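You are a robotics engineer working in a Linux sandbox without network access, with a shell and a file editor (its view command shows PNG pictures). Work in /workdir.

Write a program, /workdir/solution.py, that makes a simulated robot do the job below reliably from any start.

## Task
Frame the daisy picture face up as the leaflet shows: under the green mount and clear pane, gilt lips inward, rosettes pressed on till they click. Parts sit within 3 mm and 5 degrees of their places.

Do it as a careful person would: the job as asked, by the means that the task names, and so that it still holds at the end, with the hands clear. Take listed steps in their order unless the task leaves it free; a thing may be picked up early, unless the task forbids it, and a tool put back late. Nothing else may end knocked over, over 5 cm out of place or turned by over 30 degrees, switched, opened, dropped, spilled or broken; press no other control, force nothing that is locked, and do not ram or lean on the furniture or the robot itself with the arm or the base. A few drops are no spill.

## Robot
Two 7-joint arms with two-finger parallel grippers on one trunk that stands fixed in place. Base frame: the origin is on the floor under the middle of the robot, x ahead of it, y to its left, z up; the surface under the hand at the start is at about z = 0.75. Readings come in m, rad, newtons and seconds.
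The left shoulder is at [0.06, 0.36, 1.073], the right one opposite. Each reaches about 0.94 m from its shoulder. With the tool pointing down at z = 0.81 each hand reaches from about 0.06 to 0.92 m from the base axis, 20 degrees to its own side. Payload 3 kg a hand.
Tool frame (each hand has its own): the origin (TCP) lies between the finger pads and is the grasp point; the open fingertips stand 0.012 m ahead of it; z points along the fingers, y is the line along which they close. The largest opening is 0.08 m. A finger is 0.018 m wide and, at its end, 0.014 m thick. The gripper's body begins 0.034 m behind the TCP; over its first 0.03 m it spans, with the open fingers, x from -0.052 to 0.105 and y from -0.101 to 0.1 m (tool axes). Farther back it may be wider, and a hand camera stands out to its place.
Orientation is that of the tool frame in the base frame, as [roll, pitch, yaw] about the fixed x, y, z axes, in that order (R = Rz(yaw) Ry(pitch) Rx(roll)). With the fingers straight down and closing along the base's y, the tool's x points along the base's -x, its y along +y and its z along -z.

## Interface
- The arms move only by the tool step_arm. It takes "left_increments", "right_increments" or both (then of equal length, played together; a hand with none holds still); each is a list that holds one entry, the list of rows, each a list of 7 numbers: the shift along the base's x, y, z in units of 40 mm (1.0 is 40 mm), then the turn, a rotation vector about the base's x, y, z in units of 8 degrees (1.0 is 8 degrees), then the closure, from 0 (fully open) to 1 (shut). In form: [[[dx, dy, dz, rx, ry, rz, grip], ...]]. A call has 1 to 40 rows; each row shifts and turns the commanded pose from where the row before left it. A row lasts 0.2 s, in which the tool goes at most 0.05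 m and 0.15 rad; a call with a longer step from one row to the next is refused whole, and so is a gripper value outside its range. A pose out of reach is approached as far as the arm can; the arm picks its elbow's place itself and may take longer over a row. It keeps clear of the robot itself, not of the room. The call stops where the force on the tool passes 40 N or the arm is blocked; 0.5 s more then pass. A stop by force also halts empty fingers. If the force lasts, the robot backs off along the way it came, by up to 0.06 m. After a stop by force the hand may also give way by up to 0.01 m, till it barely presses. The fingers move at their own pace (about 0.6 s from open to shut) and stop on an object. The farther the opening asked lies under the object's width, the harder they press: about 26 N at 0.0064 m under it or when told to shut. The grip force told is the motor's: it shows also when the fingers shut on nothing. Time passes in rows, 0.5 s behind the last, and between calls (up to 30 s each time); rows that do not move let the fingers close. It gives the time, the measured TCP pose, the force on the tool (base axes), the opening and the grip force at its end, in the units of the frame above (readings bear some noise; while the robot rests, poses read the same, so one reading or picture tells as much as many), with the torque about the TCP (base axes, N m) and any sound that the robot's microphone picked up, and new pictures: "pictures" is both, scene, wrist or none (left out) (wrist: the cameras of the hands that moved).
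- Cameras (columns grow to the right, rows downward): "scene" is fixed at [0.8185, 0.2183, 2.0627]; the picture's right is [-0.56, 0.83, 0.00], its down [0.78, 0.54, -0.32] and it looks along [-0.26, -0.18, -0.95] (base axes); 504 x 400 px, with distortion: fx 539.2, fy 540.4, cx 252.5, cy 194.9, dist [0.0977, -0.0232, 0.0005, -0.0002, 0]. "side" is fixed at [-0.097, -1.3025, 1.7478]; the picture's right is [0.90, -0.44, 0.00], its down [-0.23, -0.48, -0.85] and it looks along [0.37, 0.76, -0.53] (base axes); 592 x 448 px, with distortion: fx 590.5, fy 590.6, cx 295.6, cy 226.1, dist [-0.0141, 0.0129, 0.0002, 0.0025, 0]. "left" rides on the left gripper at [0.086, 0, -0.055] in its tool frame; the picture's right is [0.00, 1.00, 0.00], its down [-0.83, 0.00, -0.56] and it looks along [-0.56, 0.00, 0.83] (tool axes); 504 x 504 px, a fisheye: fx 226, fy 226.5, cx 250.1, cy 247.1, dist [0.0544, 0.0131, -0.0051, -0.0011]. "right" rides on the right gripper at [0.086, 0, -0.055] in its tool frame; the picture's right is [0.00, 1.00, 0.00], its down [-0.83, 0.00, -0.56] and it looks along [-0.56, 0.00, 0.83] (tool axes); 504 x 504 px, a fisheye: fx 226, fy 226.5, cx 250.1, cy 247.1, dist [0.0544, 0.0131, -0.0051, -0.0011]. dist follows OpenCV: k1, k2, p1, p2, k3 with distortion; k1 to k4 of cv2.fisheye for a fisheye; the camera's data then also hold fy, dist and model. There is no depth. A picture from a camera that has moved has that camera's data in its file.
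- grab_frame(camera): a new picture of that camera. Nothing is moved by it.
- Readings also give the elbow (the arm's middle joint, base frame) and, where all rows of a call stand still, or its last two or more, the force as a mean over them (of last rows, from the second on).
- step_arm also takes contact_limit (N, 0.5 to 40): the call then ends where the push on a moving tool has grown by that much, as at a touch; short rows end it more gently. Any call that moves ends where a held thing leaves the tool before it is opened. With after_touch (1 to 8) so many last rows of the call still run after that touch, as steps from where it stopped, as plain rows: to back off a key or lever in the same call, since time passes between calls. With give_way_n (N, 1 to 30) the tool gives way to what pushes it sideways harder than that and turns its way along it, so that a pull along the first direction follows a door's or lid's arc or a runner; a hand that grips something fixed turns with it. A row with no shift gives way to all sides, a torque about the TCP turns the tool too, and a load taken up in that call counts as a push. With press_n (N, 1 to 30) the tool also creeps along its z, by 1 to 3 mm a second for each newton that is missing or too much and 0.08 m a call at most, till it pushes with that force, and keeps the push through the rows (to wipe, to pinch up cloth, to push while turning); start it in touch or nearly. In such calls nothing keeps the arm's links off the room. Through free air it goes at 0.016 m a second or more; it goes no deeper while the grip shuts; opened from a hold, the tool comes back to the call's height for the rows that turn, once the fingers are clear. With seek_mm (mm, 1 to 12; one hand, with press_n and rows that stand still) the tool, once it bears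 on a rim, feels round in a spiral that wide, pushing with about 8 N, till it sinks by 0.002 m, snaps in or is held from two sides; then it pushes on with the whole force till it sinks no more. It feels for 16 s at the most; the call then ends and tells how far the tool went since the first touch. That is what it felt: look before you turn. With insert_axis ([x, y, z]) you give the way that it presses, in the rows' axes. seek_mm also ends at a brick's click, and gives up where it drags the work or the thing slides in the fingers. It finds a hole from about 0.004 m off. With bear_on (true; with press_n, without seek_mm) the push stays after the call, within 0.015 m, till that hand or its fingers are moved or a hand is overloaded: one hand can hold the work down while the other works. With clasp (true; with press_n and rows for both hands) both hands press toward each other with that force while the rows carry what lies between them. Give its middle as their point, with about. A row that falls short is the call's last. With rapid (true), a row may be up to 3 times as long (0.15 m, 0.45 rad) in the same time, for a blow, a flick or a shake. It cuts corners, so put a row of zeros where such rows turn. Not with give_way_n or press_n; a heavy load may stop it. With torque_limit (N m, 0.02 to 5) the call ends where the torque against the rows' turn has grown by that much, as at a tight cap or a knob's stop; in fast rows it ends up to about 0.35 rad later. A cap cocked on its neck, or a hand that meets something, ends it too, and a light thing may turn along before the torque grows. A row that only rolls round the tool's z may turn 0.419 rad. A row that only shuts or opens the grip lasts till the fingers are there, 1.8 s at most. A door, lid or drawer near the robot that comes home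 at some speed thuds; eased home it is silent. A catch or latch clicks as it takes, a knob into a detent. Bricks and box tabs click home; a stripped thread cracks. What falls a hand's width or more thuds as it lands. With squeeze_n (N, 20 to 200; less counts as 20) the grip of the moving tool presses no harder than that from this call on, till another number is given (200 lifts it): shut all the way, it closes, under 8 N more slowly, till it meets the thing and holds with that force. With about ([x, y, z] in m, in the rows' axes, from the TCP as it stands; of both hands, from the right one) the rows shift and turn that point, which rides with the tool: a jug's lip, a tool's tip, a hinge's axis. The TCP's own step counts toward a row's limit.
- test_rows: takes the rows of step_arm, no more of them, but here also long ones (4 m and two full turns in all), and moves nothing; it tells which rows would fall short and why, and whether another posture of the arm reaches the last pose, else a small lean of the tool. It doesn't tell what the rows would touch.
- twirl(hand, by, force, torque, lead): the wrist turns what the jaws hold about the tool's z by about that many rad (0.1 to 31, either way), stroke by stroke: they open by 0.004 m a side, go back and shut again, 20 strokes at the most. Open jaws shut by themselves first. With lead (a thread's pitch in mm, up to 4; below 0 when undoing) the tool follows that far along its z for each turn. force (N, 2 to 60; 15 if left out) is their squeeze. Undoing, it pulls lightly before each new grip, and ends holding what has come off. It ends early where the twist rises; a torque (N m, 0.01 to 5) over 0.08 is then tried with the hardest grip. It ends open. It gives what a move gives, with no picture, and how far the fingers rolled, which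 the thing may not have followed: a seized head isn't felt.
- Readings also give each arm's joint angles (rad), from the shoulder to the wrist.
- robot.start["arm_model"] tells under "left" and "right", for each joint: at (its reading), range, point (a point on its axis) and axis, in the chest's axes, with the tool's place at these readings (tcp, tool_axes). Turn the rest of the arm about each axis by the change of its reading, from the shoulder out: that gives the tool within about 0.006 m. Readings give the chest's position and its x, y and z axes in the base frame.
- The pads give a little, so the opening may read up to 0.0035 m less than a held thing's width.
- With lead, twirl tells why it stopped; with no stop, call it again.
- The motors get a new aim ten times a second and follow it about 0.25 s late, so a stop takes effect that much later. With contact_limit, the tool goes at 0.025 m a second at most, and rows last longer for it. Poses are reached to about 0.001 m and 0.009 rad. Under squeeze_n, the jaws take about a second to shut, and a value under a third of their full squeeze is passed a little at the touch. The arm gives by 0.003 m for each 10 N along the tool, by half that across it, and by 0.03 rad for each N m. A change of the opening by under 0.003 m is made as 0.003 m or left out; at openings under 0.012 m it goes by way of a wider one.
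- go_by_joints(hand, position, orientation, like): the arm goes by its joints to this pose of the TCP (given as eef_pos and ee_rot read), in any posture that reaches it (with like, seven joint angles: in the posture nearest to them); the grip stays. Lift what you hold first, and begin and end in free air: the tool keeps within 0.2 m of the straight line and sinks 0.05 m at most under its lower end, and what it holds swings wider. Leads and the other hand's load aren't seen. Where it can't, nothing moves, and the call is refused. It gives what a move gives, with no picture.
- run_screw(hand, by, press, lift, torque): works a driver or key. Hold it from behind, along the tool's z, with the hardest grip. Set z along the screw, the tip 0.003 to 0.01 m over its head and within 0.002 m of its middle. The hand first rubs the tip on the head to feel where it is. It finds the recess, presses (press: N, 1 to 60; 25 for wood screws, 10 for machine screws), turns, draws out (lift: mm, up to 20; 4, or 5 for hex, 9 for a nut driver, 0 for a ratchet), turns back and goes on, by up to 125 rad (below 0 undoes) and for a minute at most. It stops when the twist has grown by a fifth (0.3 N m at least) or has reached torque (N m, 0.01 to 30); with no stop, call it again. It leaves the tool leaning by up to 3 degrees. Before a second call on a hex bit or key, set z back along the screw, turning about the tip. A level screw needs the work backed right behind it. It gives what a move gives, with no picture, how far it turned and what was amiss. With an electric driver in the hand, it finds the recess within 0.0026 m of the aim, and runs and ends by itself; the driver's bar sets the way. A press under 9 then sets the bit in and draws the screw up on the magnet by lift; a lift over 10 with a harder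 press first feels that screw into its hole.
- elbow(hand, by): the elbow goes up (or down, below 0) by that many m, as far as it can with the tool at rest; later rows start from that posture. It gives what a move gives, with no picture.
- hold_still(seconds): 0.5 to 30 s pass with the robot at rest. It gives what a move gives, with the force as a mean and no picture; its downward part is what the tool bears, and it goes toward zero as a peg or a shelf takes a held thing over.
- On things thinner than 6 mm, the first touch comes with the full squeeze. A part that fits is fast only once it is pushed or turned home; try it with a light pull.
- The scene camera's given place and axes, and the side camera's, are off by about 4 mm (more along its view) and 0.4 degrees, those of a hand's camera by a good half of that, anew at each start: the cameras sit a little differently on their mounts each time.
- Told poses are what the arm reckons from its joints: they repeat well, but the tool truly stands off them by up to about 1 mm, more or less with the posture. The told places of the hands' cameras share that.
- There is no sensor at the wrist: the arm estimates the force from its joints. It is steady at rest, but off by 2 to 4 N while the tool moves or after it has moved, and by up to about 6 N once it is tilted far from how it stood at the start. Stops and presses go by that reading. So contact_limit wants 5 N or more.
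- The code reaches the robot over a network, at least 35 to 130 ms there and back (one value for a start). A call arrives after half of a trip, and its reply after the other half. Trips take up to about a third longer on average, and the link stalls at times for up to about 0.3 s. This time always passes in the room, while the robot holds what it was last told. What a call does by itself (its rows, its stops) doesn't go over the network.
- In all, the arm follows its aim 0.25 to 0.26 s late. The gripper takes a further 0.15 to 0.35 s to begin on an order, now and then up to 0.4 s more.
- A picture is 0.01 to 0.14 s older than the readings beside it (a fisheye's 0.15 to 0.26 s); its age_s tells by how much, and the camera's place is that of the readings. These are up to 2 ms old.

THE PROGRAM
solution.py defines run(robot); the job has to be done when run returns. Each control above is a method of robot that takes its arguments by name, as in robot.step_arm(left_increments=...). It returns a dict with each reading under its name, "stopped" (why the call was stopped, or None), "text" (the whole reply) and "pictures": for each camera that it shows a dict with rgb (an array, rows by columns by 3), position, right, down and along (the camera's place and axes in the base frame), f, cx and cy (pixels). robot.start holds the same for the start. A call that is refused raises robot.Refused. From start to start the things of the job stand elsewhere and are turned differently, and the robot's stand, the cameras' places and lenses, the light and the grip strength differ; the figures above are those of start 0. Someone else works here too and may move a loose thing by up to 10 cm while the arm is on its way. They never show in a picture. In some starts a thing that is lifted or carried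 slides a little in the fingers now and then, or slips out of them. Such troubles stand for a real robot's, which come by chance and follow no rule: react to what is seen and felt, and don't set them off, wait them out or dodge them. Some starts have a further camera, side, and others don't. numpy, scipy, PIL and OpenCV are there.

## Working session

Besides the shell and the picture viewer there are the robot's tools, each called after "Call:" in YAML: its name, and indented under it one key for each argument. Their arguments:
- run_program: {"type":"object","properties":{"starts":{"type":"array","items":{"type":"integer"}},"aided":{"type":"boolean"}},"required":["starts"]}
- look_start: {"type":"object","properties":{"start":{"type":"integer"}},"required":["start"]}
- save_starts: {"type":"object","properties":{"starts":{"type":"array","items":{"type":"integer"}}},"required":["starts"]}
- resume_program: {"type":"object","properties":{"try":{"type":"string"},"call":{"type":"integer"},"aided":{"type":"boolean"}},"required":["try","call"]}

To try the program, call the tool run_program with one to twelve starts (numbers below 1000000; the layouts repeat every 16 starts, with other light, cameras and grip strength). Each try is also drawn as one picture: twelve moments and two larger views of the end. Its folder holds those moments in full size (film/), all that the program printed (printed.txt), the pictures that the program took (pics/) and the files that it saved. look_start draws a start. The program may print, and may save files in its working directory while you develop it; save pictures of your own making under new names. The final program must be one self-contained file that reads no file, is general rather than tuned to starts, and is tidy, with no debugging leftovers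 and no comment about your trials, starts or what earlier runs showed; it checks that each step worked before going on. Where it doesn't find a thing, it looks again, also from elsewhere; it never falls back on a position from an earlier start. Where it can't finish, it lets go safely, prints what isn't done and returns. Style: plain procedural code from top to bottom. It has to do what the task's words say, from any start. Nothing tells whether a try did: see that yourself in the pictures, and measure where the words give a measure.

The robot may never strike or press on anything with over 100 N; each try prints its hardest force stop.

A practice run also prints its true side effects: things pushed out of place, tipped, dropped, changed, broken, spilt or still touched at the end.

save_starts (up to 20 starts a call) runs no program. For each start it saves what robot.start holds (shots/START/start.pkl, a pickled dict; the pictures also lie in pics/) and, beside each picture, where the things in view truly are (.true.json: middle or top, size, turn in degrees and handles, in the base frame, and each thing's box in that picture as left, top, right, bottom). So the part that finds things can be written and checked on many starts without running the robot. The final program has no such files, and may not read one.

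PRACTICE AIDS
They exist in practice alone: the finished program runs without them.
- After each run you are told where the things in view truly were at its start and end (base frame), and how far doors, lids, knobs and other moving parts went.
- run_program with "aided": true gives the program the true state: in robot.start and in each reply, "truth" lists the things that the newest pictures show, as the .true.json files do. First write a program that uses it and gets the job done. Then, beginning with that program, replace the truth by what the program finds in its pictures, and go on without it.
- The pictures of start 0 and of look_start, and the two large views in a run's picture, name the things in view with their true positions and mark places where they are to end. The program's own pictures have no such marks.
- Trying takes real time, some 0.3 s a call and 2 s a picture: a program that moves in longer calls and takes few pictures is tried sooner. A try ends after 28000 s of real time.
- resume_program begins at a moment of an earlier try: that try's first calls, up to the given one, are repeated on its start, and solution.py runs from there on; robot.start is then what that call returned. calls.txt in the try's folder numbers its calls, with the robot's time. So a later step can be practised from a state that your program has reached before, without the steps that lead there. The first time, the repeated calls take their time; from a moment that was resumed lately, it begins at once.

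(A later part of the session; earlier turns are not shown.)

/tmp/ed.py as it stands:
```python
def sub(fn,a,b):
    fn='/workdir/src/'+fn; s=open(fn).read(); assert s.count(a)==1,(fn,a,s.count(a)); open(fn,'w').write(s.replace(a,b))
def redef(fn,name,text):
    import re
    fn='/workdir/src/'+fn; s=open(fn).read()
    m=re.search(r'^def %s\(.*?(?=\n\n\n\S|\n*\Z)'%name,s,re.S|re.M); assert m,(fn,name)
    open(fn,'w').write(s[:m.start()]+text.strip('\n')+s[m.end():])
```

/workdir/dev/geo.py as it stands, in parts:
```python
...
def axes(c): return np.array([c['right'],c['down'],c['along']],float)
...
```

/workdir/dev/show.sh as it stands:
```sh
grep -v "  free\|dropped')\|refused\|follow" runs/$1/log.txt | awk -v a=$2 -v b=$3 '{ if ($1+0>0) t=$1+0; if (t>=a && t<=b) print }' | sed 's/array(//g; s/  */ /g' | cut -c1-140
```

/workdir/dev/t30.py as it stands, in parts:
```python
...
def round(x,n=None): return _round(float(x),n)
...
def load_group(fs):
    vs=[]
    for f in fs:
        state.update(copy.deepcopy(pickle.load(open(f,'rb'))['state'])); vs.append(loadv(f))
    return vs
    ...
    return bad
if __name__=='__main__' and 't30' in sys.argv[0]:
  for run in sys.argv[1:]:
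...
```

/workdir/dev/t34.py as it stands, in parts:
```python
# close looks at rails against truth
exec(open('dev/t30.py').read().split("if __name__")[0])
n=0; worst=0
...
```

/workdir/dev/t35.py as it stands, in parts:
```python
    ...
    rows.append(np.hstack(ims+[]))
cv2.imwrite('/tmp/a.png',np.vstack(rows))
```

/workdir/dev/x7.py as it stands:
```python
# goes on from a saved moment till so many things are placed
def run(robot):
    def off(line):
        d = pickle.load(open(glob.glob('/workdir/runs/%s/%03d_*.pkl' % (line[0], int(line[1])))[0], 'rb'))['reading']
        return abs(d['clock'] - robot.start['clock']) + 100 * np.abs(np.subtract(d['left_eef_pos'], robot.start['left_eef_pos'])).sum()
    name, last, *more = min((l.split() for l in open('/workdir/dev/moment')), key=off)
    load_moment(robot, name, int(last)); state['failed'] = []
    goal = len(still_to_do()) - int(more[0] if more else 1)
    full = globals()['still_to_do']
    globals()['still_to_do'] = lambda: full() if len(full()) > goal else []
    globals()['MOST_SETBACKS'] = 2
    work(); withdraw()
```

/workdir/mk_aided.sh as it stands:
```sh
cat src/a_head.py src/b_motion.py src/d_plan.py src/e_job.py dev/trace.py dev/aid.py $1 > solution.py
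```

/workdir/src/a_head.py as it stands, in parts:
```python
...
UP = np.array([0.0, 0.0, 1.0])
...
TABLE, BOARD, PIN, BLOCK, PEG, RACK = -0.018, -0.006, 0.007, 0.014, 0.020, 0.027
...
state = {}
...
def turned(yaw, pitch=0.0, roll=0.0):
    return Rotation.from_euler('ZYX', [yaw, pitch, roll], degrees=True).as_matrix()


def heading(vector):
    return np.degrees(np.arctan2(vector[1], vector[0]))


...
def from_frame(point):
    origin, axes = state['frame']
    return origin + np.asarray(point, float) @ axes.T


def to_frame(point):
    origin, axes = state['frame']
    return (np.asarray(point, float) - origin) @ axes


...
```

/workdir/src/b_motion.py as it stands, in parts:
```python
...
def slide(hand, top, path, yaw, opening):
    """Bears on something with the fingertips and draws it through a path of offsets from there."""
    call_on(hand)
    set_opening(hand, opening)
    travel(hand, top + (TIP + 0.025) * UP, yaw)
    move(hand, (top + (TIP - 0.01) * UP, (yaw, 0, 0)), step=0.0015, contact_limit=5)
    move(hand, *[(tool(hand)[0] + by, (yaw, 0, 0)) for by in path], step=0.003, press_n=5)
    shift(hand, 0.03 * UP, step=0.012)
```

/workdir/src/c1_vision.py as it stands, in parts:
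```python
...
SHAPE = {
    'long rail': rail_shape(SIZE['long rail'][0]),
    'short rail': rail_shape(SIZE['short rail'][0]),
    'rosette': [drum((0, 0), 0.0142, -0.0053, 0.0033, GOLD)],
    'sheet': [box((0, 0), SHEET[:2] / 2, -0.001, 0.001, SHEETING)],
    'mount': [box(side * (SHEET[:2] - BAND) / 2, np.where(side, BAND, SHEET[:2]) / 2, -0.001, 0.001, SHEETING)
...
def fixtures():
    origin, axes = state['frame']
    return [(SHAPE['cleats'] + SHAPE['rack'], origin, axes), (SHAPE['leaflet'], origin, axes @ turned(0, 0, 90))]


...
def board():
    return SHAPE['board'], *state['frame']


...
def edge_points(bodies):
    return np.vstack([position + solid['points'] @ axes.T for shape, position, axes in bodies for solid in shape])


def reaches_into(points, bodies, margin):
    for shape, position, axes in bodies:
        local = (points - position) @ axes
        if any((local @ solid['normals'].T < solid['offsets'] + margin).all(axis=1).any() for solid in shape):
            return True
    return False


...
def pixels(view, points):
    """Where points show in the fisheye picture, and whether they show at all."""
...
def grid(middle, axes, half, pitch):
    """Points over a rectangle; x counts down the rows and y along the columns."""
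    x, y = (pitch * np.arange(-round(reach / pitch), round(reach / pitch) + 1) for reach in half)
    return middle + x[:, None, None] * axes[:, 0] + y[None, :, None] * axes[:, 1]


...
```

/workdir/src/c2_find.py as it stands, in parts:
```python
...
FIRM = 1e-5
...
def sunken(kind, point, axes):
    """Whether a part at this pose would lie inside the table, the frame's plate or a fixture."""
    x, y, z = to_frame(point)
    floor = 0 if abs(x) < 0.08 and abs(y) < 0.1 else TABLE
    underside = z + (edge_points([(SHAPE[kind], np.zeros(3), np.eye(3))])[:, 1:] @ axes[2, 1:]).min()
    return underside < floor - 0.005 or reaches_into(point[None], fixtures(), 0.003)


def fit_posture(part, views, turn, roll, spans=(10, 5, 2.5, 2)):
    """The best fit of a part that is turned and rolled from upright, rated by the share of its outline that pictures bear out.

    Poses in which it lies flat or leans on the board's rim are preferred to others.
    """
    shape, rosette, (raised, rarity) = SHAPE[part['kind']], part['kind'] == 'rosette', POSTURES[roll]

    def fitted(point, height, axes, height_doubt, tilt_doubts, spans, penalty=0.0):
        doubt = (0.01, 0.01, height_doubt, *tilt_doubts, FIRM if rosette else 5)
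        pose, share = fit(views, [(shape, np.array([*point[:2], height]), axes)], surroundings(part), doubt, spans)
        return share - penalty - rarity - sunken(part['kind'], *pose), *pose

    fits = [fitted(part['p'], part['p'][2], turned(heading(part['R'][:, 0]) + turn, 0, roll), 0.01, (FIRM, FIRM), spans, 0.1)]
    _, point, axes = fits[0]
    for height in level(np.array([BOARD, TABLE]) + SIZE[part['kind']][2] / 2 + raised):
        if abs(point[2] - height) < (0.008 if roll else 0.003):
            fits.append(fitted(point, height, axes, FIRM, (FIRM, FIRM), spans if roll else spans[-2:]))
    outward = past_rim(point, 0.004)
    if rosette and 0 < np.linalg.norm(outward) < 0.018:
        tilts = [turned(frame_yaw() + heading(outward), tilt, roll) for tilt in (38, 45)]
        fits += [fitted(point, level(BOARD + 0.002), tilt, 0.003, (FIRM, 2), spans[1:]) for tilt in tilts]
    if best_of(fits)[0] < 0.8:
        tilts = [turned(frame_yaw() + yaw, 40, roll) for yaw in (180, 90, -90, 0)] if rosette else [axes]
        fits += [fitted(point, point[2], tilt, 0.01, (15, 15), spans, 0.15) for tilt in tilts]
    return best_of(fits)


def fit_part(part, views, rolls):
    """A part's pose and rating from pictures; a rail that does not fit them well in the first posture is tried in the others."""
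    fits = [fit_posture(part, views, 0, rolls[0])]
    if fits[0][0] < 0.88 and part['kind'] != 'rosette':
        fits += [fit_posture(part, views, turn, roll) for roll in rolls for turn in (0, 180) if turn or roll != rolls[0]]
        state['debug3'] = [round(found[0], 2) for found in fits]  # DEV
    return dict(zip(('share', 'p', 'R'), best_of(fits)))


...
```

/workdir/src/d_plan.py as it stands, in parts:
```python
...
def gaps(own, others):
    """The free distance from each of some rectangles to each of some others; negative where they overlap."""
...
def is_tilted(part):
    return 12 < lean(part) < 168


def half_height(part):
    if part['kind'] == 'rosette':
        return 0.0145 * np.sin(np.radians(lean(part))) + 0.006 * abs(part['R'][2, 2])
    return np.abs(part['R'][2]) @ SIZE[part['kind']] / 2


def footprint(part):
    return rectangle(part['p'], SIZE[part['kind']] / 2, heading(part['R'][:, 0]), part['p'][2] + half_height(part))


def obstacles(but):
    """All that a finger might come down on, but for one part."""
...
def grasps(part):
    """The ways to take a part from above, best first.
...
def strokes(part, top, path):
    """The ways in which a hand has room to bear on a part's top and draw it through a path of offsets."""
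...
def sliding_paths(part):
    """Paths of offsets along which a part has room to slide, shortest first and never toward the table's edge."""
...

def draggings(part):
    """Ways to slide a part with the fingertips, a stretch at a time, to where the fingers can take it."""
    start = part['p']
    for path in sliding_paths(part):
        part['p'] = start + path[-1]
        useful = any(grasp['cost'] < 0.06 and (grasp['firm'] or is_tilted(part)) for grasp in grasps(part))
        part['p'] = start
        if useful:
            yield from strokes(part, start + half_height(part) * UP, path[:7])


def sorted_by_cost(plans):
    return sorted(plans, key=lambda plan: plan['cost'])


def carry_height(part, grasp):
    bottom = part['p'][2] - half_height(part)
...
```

Call:
resume_program:
  try: "044_start2"
  call: 696

```text
start 2: the program ran to its end; ended at 1612 s after 188 calls; force stops 0; side effects: none; picture: runs/046_start2/film.png
truly, at the start (base frame, m): frame back middle [0.625, 0.07, 0.775], turned -90.0 degrees; finished daisy picture middle [0.615, 0.269, 0.851], turned 90.0 degrees; window mount middle [0.615, 0.324, 0.851], turned -90.0 degrees; acrylic pane middle [0.615, 0.369, 0.851], turned 90.0 degrees; long frame rail middle [0.758, -0.207, 0.769], turned 10.0 degrees; long frame rail middle [0.625, -0.165, 0.769], turned -90.0 degrees; short frame rail middle [0.57, -0.165, 0.769], turned -90.0 degrees; short frame rail middle [0.499, -0.224, 0.769], turned -69.0 degrees; corner rosette middle [0.496, 0.241, 0.768], turned 113.0 degrees; corner rosette middle [0.495, -0.019, 0.768], turned -104.0 degrees; corner rosette middle [0.464, 0.048, 0.768], turned 47.0 degrees; corner rosette middle [0.676, -0.108, 0.768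], turned 127.0 degrees; framing drawing board middle [0.715, 0.07, 0.773], turned -90.0 degrees; leaflet middle [0.872, 0.07, 0.895], turned -90.0 degrees
truly, at the end (base frame, m): frame back middle [0.625, 0.068, 0.775], turned -90.0 degrees; finished daisy picture middle [0.625, 0.068, 0.769], turned -90.0 degrees; window mount middle [0.624, 0.068, 0.771], turned -90.0 degrees; acrylic pane middle [0.625, 0.068, 0.773], turned -90.0 degrees; long frame rail middle [0.556, 0.069, 0.775], turned 90.0 degrees; long frame rail middle [0.694, 0.068, 0.775], turned -90.0 degrees; short frame rail middle [0.625, -0.021, 0.775], turned 180.0 degrees; short frame rail middle [0.625, 0.158, 0.775], turned 0.0 degrees; corner rosette middle [0.556, 0.158, 0.789], turned 112.0 degrees; corner rosette middle [0.695, 0.157, 0.789], turned 23.0 degrees; corner rosette middle [0.555, -0.021, 0.789], turned 47.0 degrees; corner rosette middle [0.694, -0.022, 0.789], turned 124.0 degrees
```

```bash
cd /workdir && sh dev/show.sh 046_start2 1440 1700; grep -n "  free\|touch" runs/046_start2/log.txt | grep turn_over; ls runs/046_start2/film; awk '$2>1470 && $2<1560' runs/046_start2/calls.txt | cut -c1-100
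```

```text
1445.6 felt -0.8
1459.9 close left rosette [-161.3, -22.0, -0.0] yaw 0 lean 0 sh 0.99
1459.9 PLAN put_on left rosette (-0.07, -0.09, 0.021, 0) [0.0, 0.0, 8.5] 135 0
1472.9 held [0.1, 0.4, 8.4] vs plan [0.1, 0.4, 0.2] [ 0. -0. -0.]
1482.1 TEXT press_rosette ['the left tool went since the first touch: [0.0003, 0.0001, -0.002]', 'heard: snap', 'stopped in row 5 (left hand
1493.1 felt -1.0
1493.1 PLAN turn_over left rosette None [0.0, 0.0, 8.5] 0 0
1527.0 handover [0.8, -1.3, -0.5] 28.3 [0.8, 1.0, 0.7]
1552.6 touch set_down [-0.2, 0.7, 5.5] [-0.7, 3.4, 2.4]
1570.7 close left rosette [-131.5, -89.9, -0.0] yaw -0 lean 0 sh 0.99
1570.7 PLAN put_on left rosette (0.07, 0.09, 0.021, 0) [0.0, 0.0, 8.5] 15 30
1586.0 held [0.1, -0.4, 9.6] vs plan [0.1, -0.4, 0.8] [ 0. 0. -0.]
1595.5 TEXT press_rosette ['the left tool went since the first touch: [-0.0001, 0.0004, -0.0031]', 'heard: snap', 'stopped in row 5 (left ha
1607.5 felt -1.2
39:1525.3    free turn_over [0.5, -1.1, -0.0] [-1.5, 1.0, 0.2]
00_1289s.png
01_1289s.png
02_1360s.png
03_1360s.png
04_1433s.png
05_1433s.png
06_1508s.png
07_1508s.png
08_1588s.png
09_1588s.png
10_1612s.png
11_1612s.png
810 1471.8 s step_arm
811 1472.9 s hold_still
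812 1473.0 s grab_frame
813 1474.5 s step_arm
814 1475.3 s step_arm
815 1476.1 s step_arm
816 1479.7 s step_arm
817 1482.1 s step_arm
818 1483.3 s step_arm
819 1484.5 s step_arm
820 1485.8 s step_arm
821 1487.4 s step_arm
822 1491.9 s step_arm
823 1493.1 s step_arm
824 1493.2 s test_rows
825 1494.5 s step_arm
826 1502.1 s step_arm
827 1503.3 s step_arm
828 1504.1 s step_arm
829 1504.9 s step_arm
830 1506.7 s step_arm
831 1508.2 s step_arm
832 1509.8 s step_arm
833 1512.4 s step_arm
834 1517.2 s step_arm
835 1517.9 s step_arm
836 1518.7 s step_arm
837 1523.1 s step_arm
838 1525.3 s step_arm
839 1527.0 s step_arm
840 1528.6 s step_arm
841 1530.3 s step_arm
842 1531.5 s step_arm
843 1535.8 s step_arm
844 1541.0 s go_by_joints
845 1545.9 s step_arm
846 1548.1 s step_arm
847 1550.2 s step_arm
848 1552.6 s step_arm
849 1554.1 s step_arm
850 1555.3 s step_arm
851 1559.5 s step_arm
```

View /workdir/runs/046_start2/film.png

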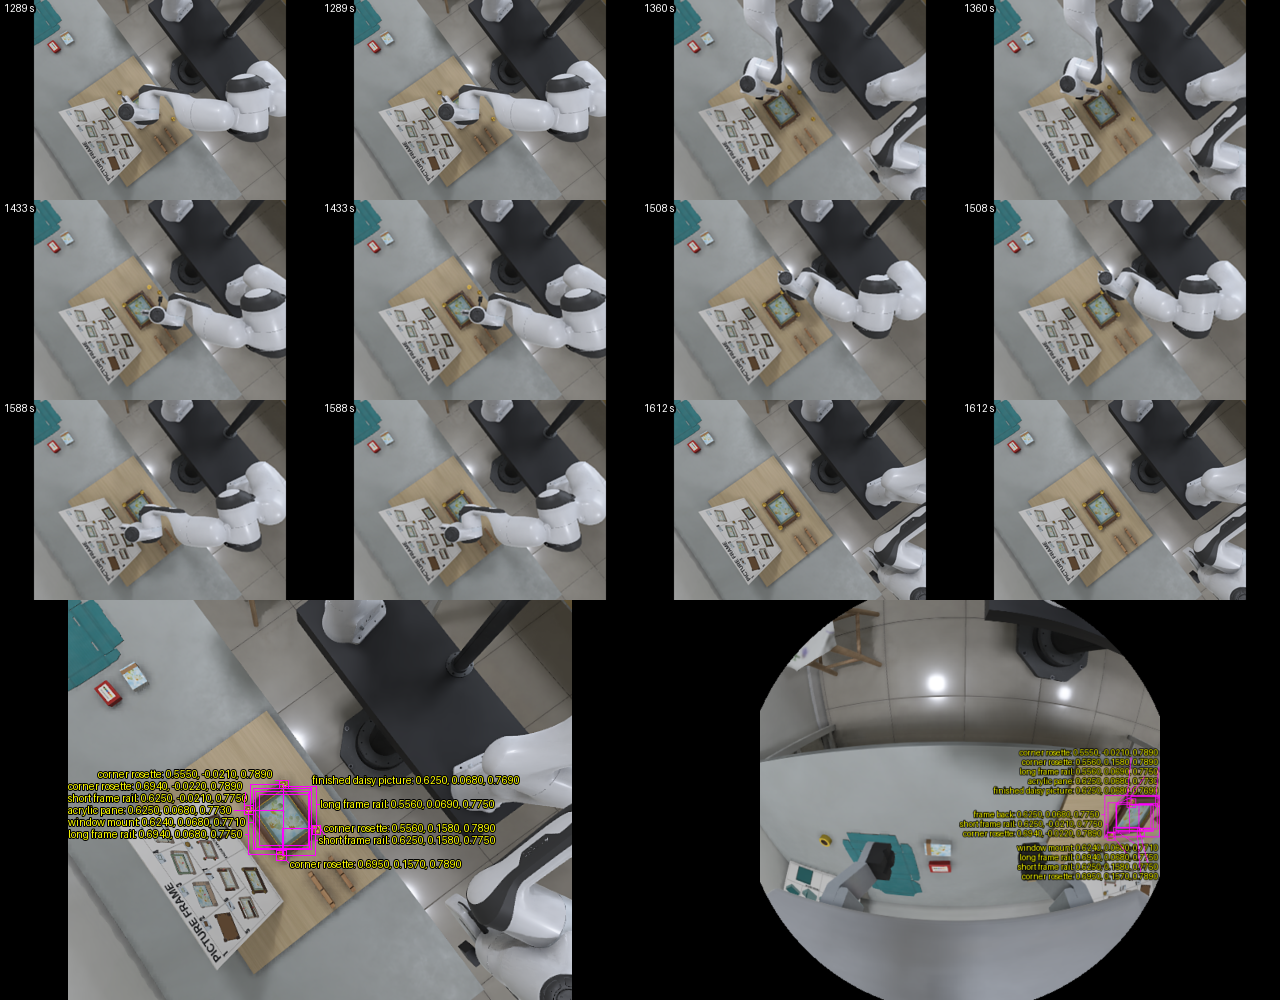

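Call:
resume_program:
  try: "044_start3"
  call: 187

```text
start 3: the program ran to its end; ended at 892 s after 248 calls; force stops 1, the hardest at 40 N; side effects: none; picture: runs/047_start3/film.png
truly, at the start (base frame, m): frame back middle [0.525, 0.07, 0.775], turned -90.0 degrees; finished daisy picture middle [0.515, 0.268, 0.851], turned 90.0 degrees; window mount middle [0.515, 0.324, 0.851], turned -90.0 degrees; acrylic pane middle [0.515, 0.368, 0.851], turned 90.0 degrees; long frame rail middle [0.628, -0.239, 0.769], turned 20.0 degrees; long frame rail middle [0.525, -0.165, 0.769], turned -90.0 degrees; short frame rail middle [0.457, -0.152, 0.769], turned -124.0 degrees; short frame rail middle [0.361, -0.208, 0.769], turned 107.0 degrees; corner rosette middle [0.396, 0.233, 0.768], turned 26.0 degrees; corner rosette middle [0.384, -0.022, 0.768], turned -180.0 degrees; corner rosette middle [0.464, -0.067, 0.768], turned 86.0 degrees; corner rosette middle [0.347, -0.114, 0.763], turned -151.0 degrees; leaflet middle [0.772, 0.07, 0.895], turned -90.0 degrees; framing drawing board middle [0.615, 0.07, 0.773], turned -90.0 degrees
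truly, at the end (base frame, m): frame back middle [0.525, 0.069, 0.775], turned -90.0 degrees; finished daisy picture middle [0.524, 0.069, 0.769], turned -90.0 degrees; window mount middle [0.524, 0.069, 0.771], turned -90.0 degrees; acrylic pane middle [0.525, 0.069, 0.773], turned -90.0 degrees; long frame rail middle [0.456, 0.069, 0.775], turned 90.0 degrees; long frame rail middle [0.618, 0.28, 0.769], turned -90.0 degrees; short frame rail middle [0.457, -0.152, 0.769], turned -124.0 degrees; short frame rail middle [0.361, -0.208, 0.769], turned 107.0 degrees; corner rosette middle [0.396, 0.233, 0.768], turned 26.0 degrees; corner rosette middle [0.384, -0.022, 0.768], turned -180.0 degrees; corner rosette middle [0.464, -0.067, 0.768], turned 86.0 degrees; corner rosette middle [0.347, -0.114, 0.763], turned -152.0 degrees; daisy card set middle [0.64, -0.607, 0.759], turned -93.0 degrees; teal gift box left front ear middle [0.659, -0.71, 0.751], turned to 0.0 degrees (shut 90.0, open 0.0); red paint tin middle [0.74, -0.607, 0.76], turned -87.0 degrees
truly, parts that move: teal gift box left front ear turns from 90 (shut) to 0 (open) degrees: 0 at the start, 0 to 0 on the way, 0 at the end
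Setback: the long rail is not where it was seen
Setback: the long rail is not where it was seen
Setback: the left hand was stopped: stopped in row 1 (left hand): the force on the tool passed its limit at 40 N (the readings are from after the stop); the commanded pose is now the measured one
```

Call:
resume_program:
  try: "044_start4"
  call: 186

```text
start 4: the program ran to its end; ended at 553 s after 103 calls; force stops 0; side effects: none; picture: runs/048_start4/film.png
truly, at the start (base frame, m): frame back middle [0.575, -0.08, 0.775], turned -90.0 degrees; finished daisy picture middle [0.565, 0.119, 0.851], turned 90.0 degrees; window mount middle [0.565, 0.174, 0.851], turned -90.0 degrees; acrylic pane middle [0.565, 0.219, 0.851], turned 90.0 degrees; long frame rail middle [0.645, -0.342, 0.769], turned 94.0 degrees; long frame rail middle [0.565, -0.342, 0.769], turned 88.0 degrees; short frame rail middle [0.514, -0.298, 0.769], turned -77.0 degrees; short frame rail middle [0.465, -0.315, 0.769], turned -90.0 degrees; corner rosette middle [0.461, 0.282, 0.756], turned -51.0 degrees; corner rosette middle [0.434, -0.06, 0.768], turned -176.0 degrees; corner rosette middle [0.417, -0.321, 0.768], turned 166.0 degrees; corner rosette middle [0.398, -0.123, 0.764], turned 106.0 degrees; framing drawing board middle [0.665, -0.08, 0.773], turned -90.0 degrees; leaflet middle [0.822, -0.08, 0.895], turned -90.0 degrees
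truly, at the end (base frame, m): frame back middle [0.575, -0.08, 0.775], turned -90.0 degrees; finished daisy picture middle [0.575, -0.081, 0.769], turned -90.0 degrees; window mount middle [0.576, -0.081, 0.771], turned -90.0 degrees; acrylic pane middle [0.575, -0.081, 0.773], turned -90.0 degrees; long frame rail middle [0.644, -0.08, 0.775], turned -89.0 degrees; long frame rail middle [0.507, -0.08, 0.775], turned 90.0 degrees; short frame rail middle [0.514, -0.298, 0.769], turned -77.0 degrees; short frame rail middle [0.465, -0.315, 0.769], turned -90.0 degrees; corner rosette middle [0.461, 0.282, 0.756], turned -51.0 degrees; corner rosette middle [0.434, -0.06, 0.768], turned -176.0 degrees; corner rosette middle [0.417, -0.321, 0.768], turned 166.0 degrees; corner rosette middle [0.398, -0.123, 0.764], turned 106.0 degrees
```

Call:
resume_program:
  try: "044_start5"
  call: 794

```text
start 5: the program ran to its end; ended at 1574 s after 93 calls; force stops 0; side effects: none; picture: runs/049_start5/film.png
truly, at the start (base frame, m): frame back middle [0.625, -0.08, 0.775], turned -90.0 degrees; finished daisy picture middle [0.615, 0.119, 0.851], turned 90.0 degrees; window mount middle [0.615, 0.174, 0.851], turned -90.0 degrees; acrylic pane middle [0.615, 0.219, 0.851], turned 90.0 degrees; long frame rail middle [0.693, -0.289, 0.769], turned -104.0 degrees; long frame rail middle [0.628, -0.387, 0.769], turned -83.0 degrees; short frame rail middle [0.568, -0.394, 0.769], turned 100.0 degrees; short frame rail middle [0.496, -0.359, 0.769], turned -116.0 degrees; corner rosette middle [0.649, 0.28, 0.756], turned 25.0 degrees; corner rosette middle [0.449, -0.2, 0.765], turned -2.0 degrees; corner rosette middle [0.512, -0.192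, 0.768], turned 90.0 degrees; corner rosette middle [0.557, -0.25, 0.768], turned 162.0 degrees; framing drawing board middle [0.715, -0.08, 0.773], turned -90.0 degrees; leaflet middle [0.872, -0.08, 0.895], turned -90.0 degrees
truly, at the end (base frame, m): frame back middle [0.624, -0.079, 0.775], turned -90.0 degrees; finished daisy picture middle [0.624, -0.08, 0.769], turned -90.0 degrees; window mount middle [0.624, -0.08, 0.771], turned -90.0 degrees; acrylic pane middle [0.624, -0.08, 0.773], turned -90.0 degrees; long frame rail middle [0.693, -0.079, 0.775], turned -90.0 degrees; long frame rail middle [0.555, -0.079, 0.775], turned 91.0 degrees; short frame rail middle [0.623, 0.01, 0.775], turned 0.0 degrees; short frame rail middle [0.625, -0.168, 0.775], turned -179.0 degrees; corner rosette middle [0.649, 0.28, 0.756], turned 25.0 degrees; corner rosette middle [0.448, -0.2, 0.765], turned -2.0 degrees; corner rosette middle [0.512, -0.191, 0.768], turned 90.0 degrees; corner rosette middle [0.556, -0.25, 0.768], turned 162.0 degrees
truly, parts that move: teal gift box left front ear turns from 90 (shut) to 0 (open) degrees: 0 at the start, 0 to 0 on the way, 0 at the end
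```

Call:
resume_program:
  try: "044_start0"
  call: 492

```text
start 0: the program ran to its end; ended at 964 s after 43 calls; force stops 0; side effects: none; picture: runs/050_start0/film.png
truly, at the start (base frame, m): frame back middle [0.625, -0.03, 0.775], turned -90.0 degrees; finished daisy picture middle [0.615, 0.169, 0.851], turned 90.0 degrees; window mount middle [0.615, 0.224, 0.851], turned -90.0 degrees; acrylic pane middle [0.615, 0.269, 0.851], turned 90.0 degrees; long frame rail middle [0.68, -0.265, 0.769], turned -90.0 degrees; long frame rail middle [0.518, -0.358, 0.769], turned 176.0 degrees; short frame rail middle [0.563, -0.221, 0.769], turned -100.0 degrees; short frame rail middle [0.515, -0.265, 0.769], turned -90.0 degrees; corner rosette middle [0.446, 0.095, 0.763], turned -108.0 degrees; corner rosette middle [0.447, -0.065, 0.764], turned 141.0 degrees; corner rosette middle [0.634, -0.236, 0.768], turned 4.0 degrees; corner rosette middle [0.467, -0.182, 0.768], turned 103.0 degrees; framing drawing board middle [0.715, -0.03, 0.773], turned -90.0 degrees; leaflet middle [0.872, -0.03, 0.895], turned -90.0 degrees
truly, at the end (base frame, m): frame back middle [0.625, -0.03, 0.775], turned -90.0 degrees; finished daisy picture middle [0.625, -0.031, 0.769], turned -90.0 degrees; window mount middle [0.624, -0.031, 0.771], turned -90.0 degrees; acrylic pane middle [0.625, -0.031, 0.773], turned -90.0 degrees; long frame rail middle [0.694, -0.031, 0.775], turned -90.0 degrees; long frame rail middle [0.556, -0.031, 0.775], turned 90.0 degrees; short frame rail middle [0.626, -0.119, 0.775], turned 180.0 degrees; short frame rail middle [0.625, 0.059, 0.775], turned 0.0 degrees; corner rosette middle [0.446, 0.095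, 0.763], turned -108.0 degrees; corner rosette middle [0.447, -0.065, 0.764], turned 143.0 degrees; corner rosette middle [0.634, -0.236, 0.768], turned 4.0 degrees; corner rosette middle [0.556, -0.12, 0.789], turned 93.0 degrees
```

```bash
cd /workdir && for r in 047_start3 048_start4 049_start5 050_start0; do echo == $r; sh dev/show.sh $r 0 9999 | grep -v "^ rosette\|touch feel\|felt"; done
```

```text
== 047_start3
 393.7 survey 
 long rail [102.4, -307.9, 1.0] yaw -160 lean 0 sh 0.97 
 long rail [102.9, -0.3, 1.0] yaw 89 lean 180 sh 0.82 
 short rail [-68.8, -221.1, 1.0] yaw 56 lean 0 sh 0.98 
 short rail [-164.9, -276.9, 1.0] yaw -73 lean 0 sh 0.90 
 433.5 close right long rail [102.3, -308.4, 1.0] yaw -160 lean 0 sh 0.99
 433.5 PLAN put_on right long rail (-0.069, 0, 0.007, -90) [0.0, 0.0, 7.5] 20 70
 451.8 held [0.2, -0.5, 7.5] vs plan [0.2, -0.5, 0.6] [179.7 -0.8 0. ]
 488.5 close left long rail [103.0, -0.9, 1.0] yaw 90 lean 180 sh 0.88
 488.5 PLAN drag left long rail None [0.0, 0.0, 19.0] 0 0
 500.9 touch slide [0.0, 0.0, 10.2] [1.3, 1.5, 0.4]
 519.3 close left long rail [103.0, 92.8, 1.0] yaw 90 lean 180 sh 0.89
 519.3 PLAN drag left long rail None [0.0, 0.0, 19.0] 0 0
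 532.0 touch slide [0.3, -1.0, 10.2] [1.1, 0.3, 0.3]
 550.4 close left long rail [104.4, 182.1, 1.0] yaw 90 lean 180 sh 0.58
 550.4 PLAN drag left long rail None [0.0, 0.0, 19.0] 0 0
 563.1 touch slide [-1.1, 0.4, 10.0] [0.4, 0.6, 0.1]
 579.6 RAISE look_at_part Setback('the long rail is not where it was seen')
 622.3 survey 
 long rail [104.6, 169.6, 1.0] yaw 91 lean 180 sh 0.81 
 short rail [-68.8, -221.2, 1.0] yaw 56 lean 0 sh 0.98 
 short rail [-164.9, -276.9, 1.0] yaw -73 lean 0 sh 0.90 
 668.2 close left long rail [105.9, 169.1, 1.0] yaw 91 lean 180 sh 0.91
 668.2 PLAN drag left long rail None [0.0, 0.0, 19.0] 1 0
 680.0 touch slide [0.3, -0.5, 10.1] [1.7, 2.5, 0.1]
 695.5 RAISE look_at_part Setback('the long rail is not where it was seen')
 738.1 survey 
 long rail [87.6, 178.8, 1.0] yaw 96 lean 180 sh 0.94 
 short rail [-68.9, -220.8, 1.0] yaw 56 lean 0 sh 0.98 
 short rail [-165.0, -276.5, 1.0] yaw -73 lean 0 sh 0.91 
 780.3 close left long rail [88.7, 178.3, 1.0] yaw 96 lean 180 sh 0.92
 780.3 PLAN drag left long rail None [0.0, 0.0, 19.0] 6 0
 791.6 touch slide [-0.0, -0.4, 10.0] [1.7, 1.3, -0.8]
 806.2 close left long rail [89.1, 200.8, 6.1] yaw 96 lean 164 sh 0.58
 806.2 PLAN lay_down left long rail None [-6.7, 60.1, 4.4] 96 -6
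 827.4 touch set_down [-0.6, 0.1, 8.1] [1.9, 2.4, -1.3]
 842.9 close left long rail [90.8, 202.0, 1.0] yaw 91 lean 180 sh 0.79
 842.9 PLAN drag left long rail None [0.0, 0.0, 19.0] 1 0
 857.0 touch slide [-0.0, 0.7, 10.1] [1.3, 2.1, -0.4]
 870.4 close left long rail [90.2, 208.0, 4.5] yaw 91 lean 180 sh 0.71
 870.4 PLAN turn_over left long rail None [-0.9, 60.5, 7.5] 91 0
 883.8 TEXT set_opening ['stopped in row 1 (left hand): the force on the tool passed its limit at 40 N (the readings are from after the ']
 883.8 RAISE turn_over Setback('the left hand was stopped: stopped in row 1 (left hand): the force on the tool passed its limit at 40 N (the
 884.8 touch withdraw [1.1, -0.2, 19.9] [1.7, 3.0, -0.5]
== 048_start4
 398.3 survey 
 long rail [-12.0, -261.0, 1.0] yaw -92 lean 0 sh 0.94 
 long rail [30.7, -201.3, 1.7] yaw -85 lean 43 sh 0.75 
 short rail [-62.7, -216.9, 1.0] yaw 103 lean 0 sh 0.98 
 short rail [-111.6, -233.7, 1.0] yaw 90 lean 0 sh 0.97 
 435.5 close right long rail [-12.3, -260.8, 1.0] yaw -92 lean 0 sh 0.94
 435.5 PLAN put_on right long rail (-0.069, 0, 0.007, -90) [-1.0, -30.2, 7.5] 88 2
 450.8 held [-30.2, 0.3, 5.9] vs plan [0.1, 0.3, -0.6] [179.6 -0. 0. ]
 481.6 close right long rail [30.4, -203.2, 0.7] yaw -84 lean 43 sh 0.60
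 481.6 PLAN drag right long rail None [-3.2, -0.7, 24.6] 6 0
 492.8 touch slide [-0.3, 0.1, 11.1] [0.3, 1.6, 1.0]
 502.6 close right long rail [24.5, -202.9, 1.0] yaw -86 lean 0 sh 0.95
 502.6 PLAN put_on right long rail (0.069, 0, 0.007, 90) [0.0, 0.0, 7.5] -86 176
 525.0 held [1.0, -0.1, 6.6] vs plan [1.0, -0.1, -0.0] [-0.4 -0.4 0. ]
== 049_start5
1410.9 survey 
 short rail [71.3, 147.6, 1.0] yaw 180 lean 180 sh 0.91 
1446.4 close left short rail [70.1, 148.6, 1.0] yaw -180 lean 180 sh 0.66
1446.4 PLAN turn_over left short rail None [-6.7, -0.0, 7.5] -180 0
1481.8 handover [-0.7, 1.1, -0.5] 21.4 [0.1, -2.0, -0.3]
1503.2 touch set_down [-0.2, 0.2, 4.1] [1.2, 0.1, 0.2]
1524.3 close left short rail [67.4, 150.6, 1.0] yaw 0 lean 0 sh 0.90
1524.3 PLAN put_on left short rail (0, 0.089, 0.007, 180) [0.0, 0.0, 7.5] 0 -180
1542.9 held [-0.2, -0.6, 5.5] vs plan [-0.2, -0.6, -2.0] [0.3 0.4 0. ]
== 050_start0
 917.5 survey 
 938.8 close left rosette [-69.2, -88.9, 21.3] yaw 91 lean 0 sh 0.83
 938.8 PLAN press_home left rosette (-0.07, -0.09, 0.021, 0) [-0.8, -1.1, 17.7] -45 0
 946.5 TEXT press_home ['heard: snap']
 946.5 touch press_home [-0.0, -0.8, 2.7] [-0.3, 1.3, 1.1]
```

```bash
cd /workdir && cat > dev/t36.py <<'E'
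# t36.py RUN x y half PIC...: plan views about a frame point
exec(open('dev/t30.py').read().split("if __name__")[0])
run,x,y,h=sys.argv[1],*(float(a)/1e3 for a in sys.argv[2:5]); ims=[]
for n in sys.argv[5:]:
    v=load_group(glob.glob('runs/%s/%03d_*.pkl'%(run,int(n))))[0]
    G=grid(from_frame([x,y,BOARD]),state['frame'][1],(h,h),h/250); u,w,_=pixels(v,G)
    im=cv2.remap(np.ascontiguousarray(v['picture']['rgb'][:,:,::-1]),u.astype(np.float32),w.astype(np.float32),cv2.INTER_CUBIC); im=(255*(im/255.)**0.7).astype(np.uint8)
    for gx in np.arange(-0.3,0.4,0.05):
        for gy in np.arange(-0.4,0.45,0.05):
            c=(int(250+(gy-y)/h*250),int(250+(gx-x)/h*250)); cv2.circle(im,c,2,(0,0,255),-1); cv2.putText(im,'%d,%d'%(np.round(gx*1e3),np.round(gy*1e3)),c,0,0.33,(255,0,0))
    cv2.putText(im,v['fn'].split('/')[-1],(2,12),0,0.45,(0,255,255)); ims.append(im)
ims+=[ims[0]*0]*(-len(ims)%3)
cv2.imwrite('/tmp/a.png',np.vstack([np.hstack(ims[i:i+3]) for i in range(0,len(ims),3)]))
E
ls runs/047_start3/*.pkl | xargs -n1 basename | tr '\n' ' '; python3 dev/t36.py 047_start3 50 230 130 2 18 20 22 24 26
```

```text
000_check_frame.pkl 001_check_frame.pkl 002_survey.pkl 003_survey.pkl 004_survey.pkl 005_survey.pkl 006_survey.pkl 007_look_at_part.pkl 008_look_at_part.pkl 009_look_at_held.pkl 010_look_at_part.pkl 011_look_at_part.pkl 012_look_at_part.pkl 013_look_at_part.pkl 014_look_at_part.pkl 015_look_at_part.pkl 016_look_at_part.pkl 017_look_at_part.pkl 018_check_frame.pkl 019_check_frame.pkl 020_survey.pkl 021_survey.pkl 022_survey.pkl 023_survey.pkl 024_survey.pkl 025_look_at_part.pkl 026_look_at_part.pkl 027_look_at_part.pkl 028_look_at_part.pkl 029_check_frame.pkl 030_check_frame.pkl 031_survey.pkl 032_survey.pkl 033_survey.pkl 034_survey.pkl 035_survey.pkl 036_look_at_part.pkl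 037_look_at_part.pkl 038_look_at_part.pkl 039_look_at_part.pkl 040_look_at_part.pkl 041_look_at_part.pkl 042_look_at_part.pkl 043_look_at_part.pkl 
```

View /tmp/a.png

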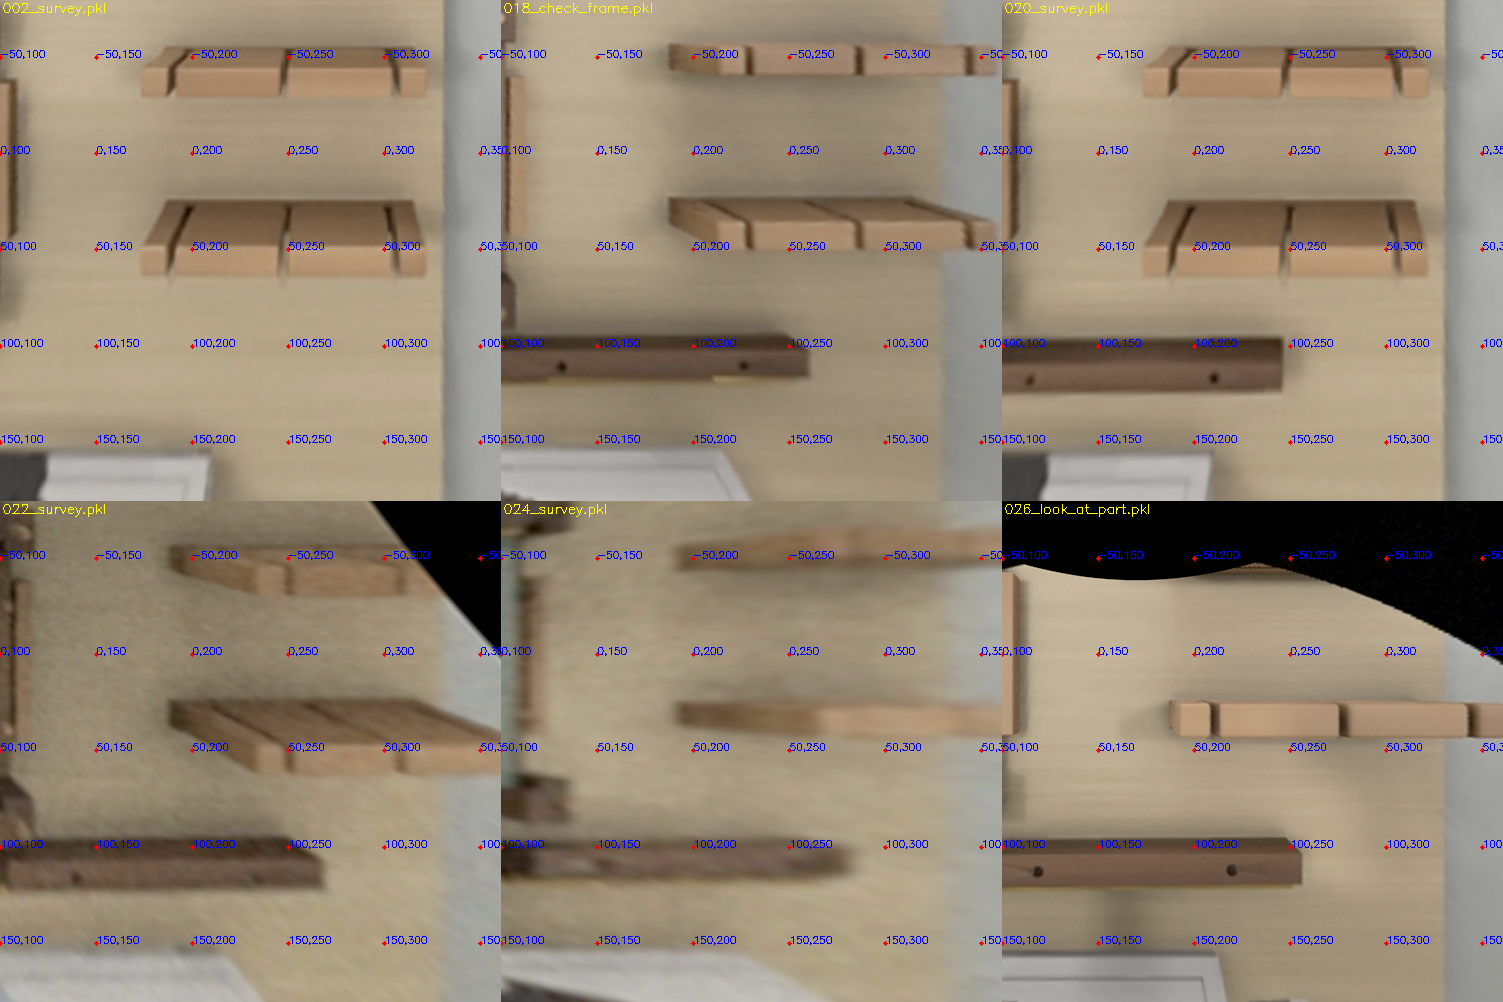

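```bash
cd /workdir && python3 - <<'E'
exec(open('/tmp/ed.py').read())
redef('c2_find.py','sunken','''
def unlikeliness(part, point, axes):
    """How much a pose is rated down: fully if the part would lie inside something, a little if it would float over the board."""
    x, y, z = to_frame(point)
    underside = z + (edge_points([(SHAPE[part['kind']], np.zeros(3), np.eye(3))])[:, 1:] @ axes[2, 1:]).min()
    if underside < (0 if abs(x) < 0.08 and abs(y) < 0.1 else TABLE) - 0.005 or reaches_into(point[None], fixtures(), 0.003):
        return 1.0
    alone = gaps([footprint(dict(part, p=point, R=axes))], obstacles(part)[1:]).min() > 0.003
    return 0.15 if alone and underside > BOARD + 0.003 else 0.0
''')
sub('c2_find.py',"sunken(part['kind'], *pose), *pose","unlikeliness(part, *pose), *pose")
sub('c2_find.py',"def fit_posture(part, views, turn, roll, spans=(10, 5, 2.5, 2)):","def fit_posture(part, views, roll, turn=0, slid=0.0, spans=(10, 5, 2.5, 2)):")
sub('c2_find.py',"that is turned and rolled from upright, rated by the share of its outline that pictures bear out.","that is rolled, turned and slid lengthwise, rated by the share of its outline that pictures bear out.")
sub('c2_find.py',"""    fits = [fitted(part['p'], part['p'][2], turned(heading(part['R'][:, 0]) + turn, 0, roll), 0.01, (FIRM, FIRM), spans, 0.1)]
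""","""    point, axes = part['p'] + slid * part['R'][:, 0], turned(heading(part['R'][:, 0]) + turn, 0, roll)
    fits = [fitted(point, point[2], axes, 0.01, (FIRM, FIRM), spans, 0.1)]
""")
sub('c2_find.py',"""    fits = [fit_posture(part, views, 0, rolls[0])]
    if fits[0][0] < 0.88 and part['kind'] != 'rosette':
        fits += [fit_posture(part, views, turn, roll) for roll in rolls for turn in (0, 180) if turn or roll != rolls[0]]
""","""    fits = [fit_posture(part, views, rolls[0])]
    if fits[0][0] < 0.88 and part['kind'] != 'rosette':
        fits += [fit_posture(part, views, roll, turn) for roll, turn in product(rolls, (0, 180)) if turn or roll != rolls[0]]
        fits += [fit_posture(part, views, rolls[0], slid=slid) for slid in (0.012, -0.012)]
""")
sub('b_motion.py',"for by in path], step=0.003, press_n=5)","for by in [0, 0, 0, *path]], step=0.003, press_n=5)")
redef('d_plan.py','draggings','''
def draggings(part):
    """Ways to slide a part with the fingertips, a stretch at a time, to where the fingers can take it, if possible with some to spare."""
    start = part['p']

    def can_be_taken(by):
        part['p'] = start + by
        found = any(grasp['cost'] < 0.06 and (grasp['firm'] or is_tilted(part)) for grasp in grasps(part))
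        part['p'] = start
        return found

    for steps in (2, 1):
        for path in sliding_paths(part):
            if len(path) >= steps and all(can_be_taken(by) for by in path[-steps:]):
                yield from strokes(part, start + half_height(part) * UP, path[:7])
''')
E
sh mk.sh "dev/x4.py dev/x7.py"
```

```text
(no output)
```

Call:
resume_program:
  try: "044_start3"
  call: 187

```text
start 3: the program ran to its end; ended at 836 s after 201 calls; force stops 0; side effects: none; picture: runs/051_start3/film.png
truly, at the start (base frame, m): frame back middle [0.525, 0.07, 0.775], turned -90.0 degrees; finished daisy picture middle [0.515, 0.268, 0.851], turned 90.0 degrees; window mount middle [0.515, 0.324, 0.851], turned -90.0 degrees; acrylic pane middle [0.515, 0.368, 0.851], turned 90.0 degrees; long frame rail middle [0.628, -0.239, 0.769], turned 20.0 degrees; long frame rail middle [0.525, -0.165, 0.769], turned -90.0 degrees; short frame rail middle [0.457, -0.152, 0.769], turned -124.0 degrees; short frame rail middle [0.361, -0.208, 0.769], turned 107.0 degrees; corner rosette middle [0.396, 0.233, 0.768], turned 26.0 degrees; corner rosette middle [0.384, -0.022, 0.768], turned -180.0 degrees; corner rosette middle [0.464, -0.067, 0.768], turned 86.0 degrees; corner rosette middle [0.347, -0.114, 0.763], turned -151.0 degrees; leaflet middle [0.772, 0.07, 0.895], turned -90.0 degrees; framing drawing board middle [0.615, 0.07, 0.773], turned -90.0 degrees
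truly, at the end (base frame, m): frame back middle [0.525, 0.07, 0.775], turned -90.0 degrees; finished daisy picture middle [0.525, 0.069, 0.769], turned -90.0 degrees; window mount middle [0.525, 0.069, 0.771], turned -90.0 degrees; acrylic pane middle [0.525, 0.069, 0.773], turned -90.0 degrees; long frame rail middle [0.456, 0.069, 0.775], turned 90.0 degrees; long frame rail middle [0.615, 0.283, 0.769], turned -89.0 degrees; short frame rail middle [0.457, -0.152, 0.769], turned -124.0 degrees; short frame rail middle [0.361, -0.208, 0.769], turned 107.0 degrees; corner rosette middle [0.396, 0.233, 0.768], turned 26.0 degrees; corner rosette middle [0.384, -0.022, 0.768], turned -180.0 degrees; corner rosette middle [0.464, -0.067, 0.768], turned 86.0 degrees; corner rosette middle [0.347, -0.114, 0.763], turned -152.0 degrees; daisy card set middle [0.64, -0.607, 0.759], turned -93.0 degrees; teal gift box left front ear middle [0.659, -0.71, 0.751], turned to 0.0 degrees (shut 90.0, open 0.0); red paint tin middle [0.74, -0.607, 0.76], turned -87.0 degrees
truly, parts that move: teal gift box left front ear turns from 90 (shut) to 0 (open) degrees: 0 at the start, 0 to 0 on the way, 0 at the end
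Setback: the long rail is not where it was seen
Setback: the long rail is not where it was seen
Setback: the long rail is not where it was seen
```

```bash
cd /workdir && sh dev/show.sh 051_start3 470 9999 | grep -v "^ rosette\|touch feel\|felt\|^ short"
```

```text
 489.2 close left long rail [103.2, -0.8, 1.0] yaw 89 lean 180 sh 0.88
 489.2 PLAN drag left long rail None [0.0, 0.0, 19.0] -1 0
 504.1 touch slide [0.1, -0.2, 10.2] [-0.4, 1.1, 1.1]
 523.0 close left long rail [105.2, 95.4, 1.0] yaw 90 lean 180 sh 0.89
 523.0 PLAN drag left long rail None [0.0, 0.0, 19.0] 0 0
 536.8 touch slide [0.3, -0.1, 10.2] [1.0, 1.2, 0.4]
 555.6 close left long rail [106.9, 177.7, 1.0] yaw 91 lean 180 sh 0.60
 555.6 PLAN drag left long rail None [0.0, 0.0, 19.0] 1 0
 569.5 touch slide [0.7, -0.3, 10.3] [0.7, 0.6, -0.5]
 587.0 RAISE look_at_part Setback('the long rail is not where it was seen')
 630.0 survey 
 long rail [106.4, 175.5, 1.0] yaw 91 lean 180 sh 0.91 
 675.6 close left long rail [107.9, 174.9, 1.0] yaw 91 lean 180 sh 0.91
 675.6 PLAN drag left long rail None [0.0, 0.0, 19.0] 1 0
 688.8 touch slide [0.8, 0.1, 10.1] [0.3, 1.6, 0.2]
 707.7 RAISE look_at_part Setback('the long rail is not where it was seen')
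 751.6 survey 
 long rail [106.1, 200.3, 1.0] yaw 91 lean 180 sh 0.93 
 796.2 close left long rail [107.8, 199.4, 1.0] yaw 91 lean 180 sh 0.91
 796.2 PLAN drag left long rail None [0.0, 0.0, 19.0] 1 0
 809.0 touch slide [0.6, -0.1, 10.1] [2.6, 1.4, -0.4]
 824.9 RAISE look_at_part Setback('the long rail is not where it was seen')
```

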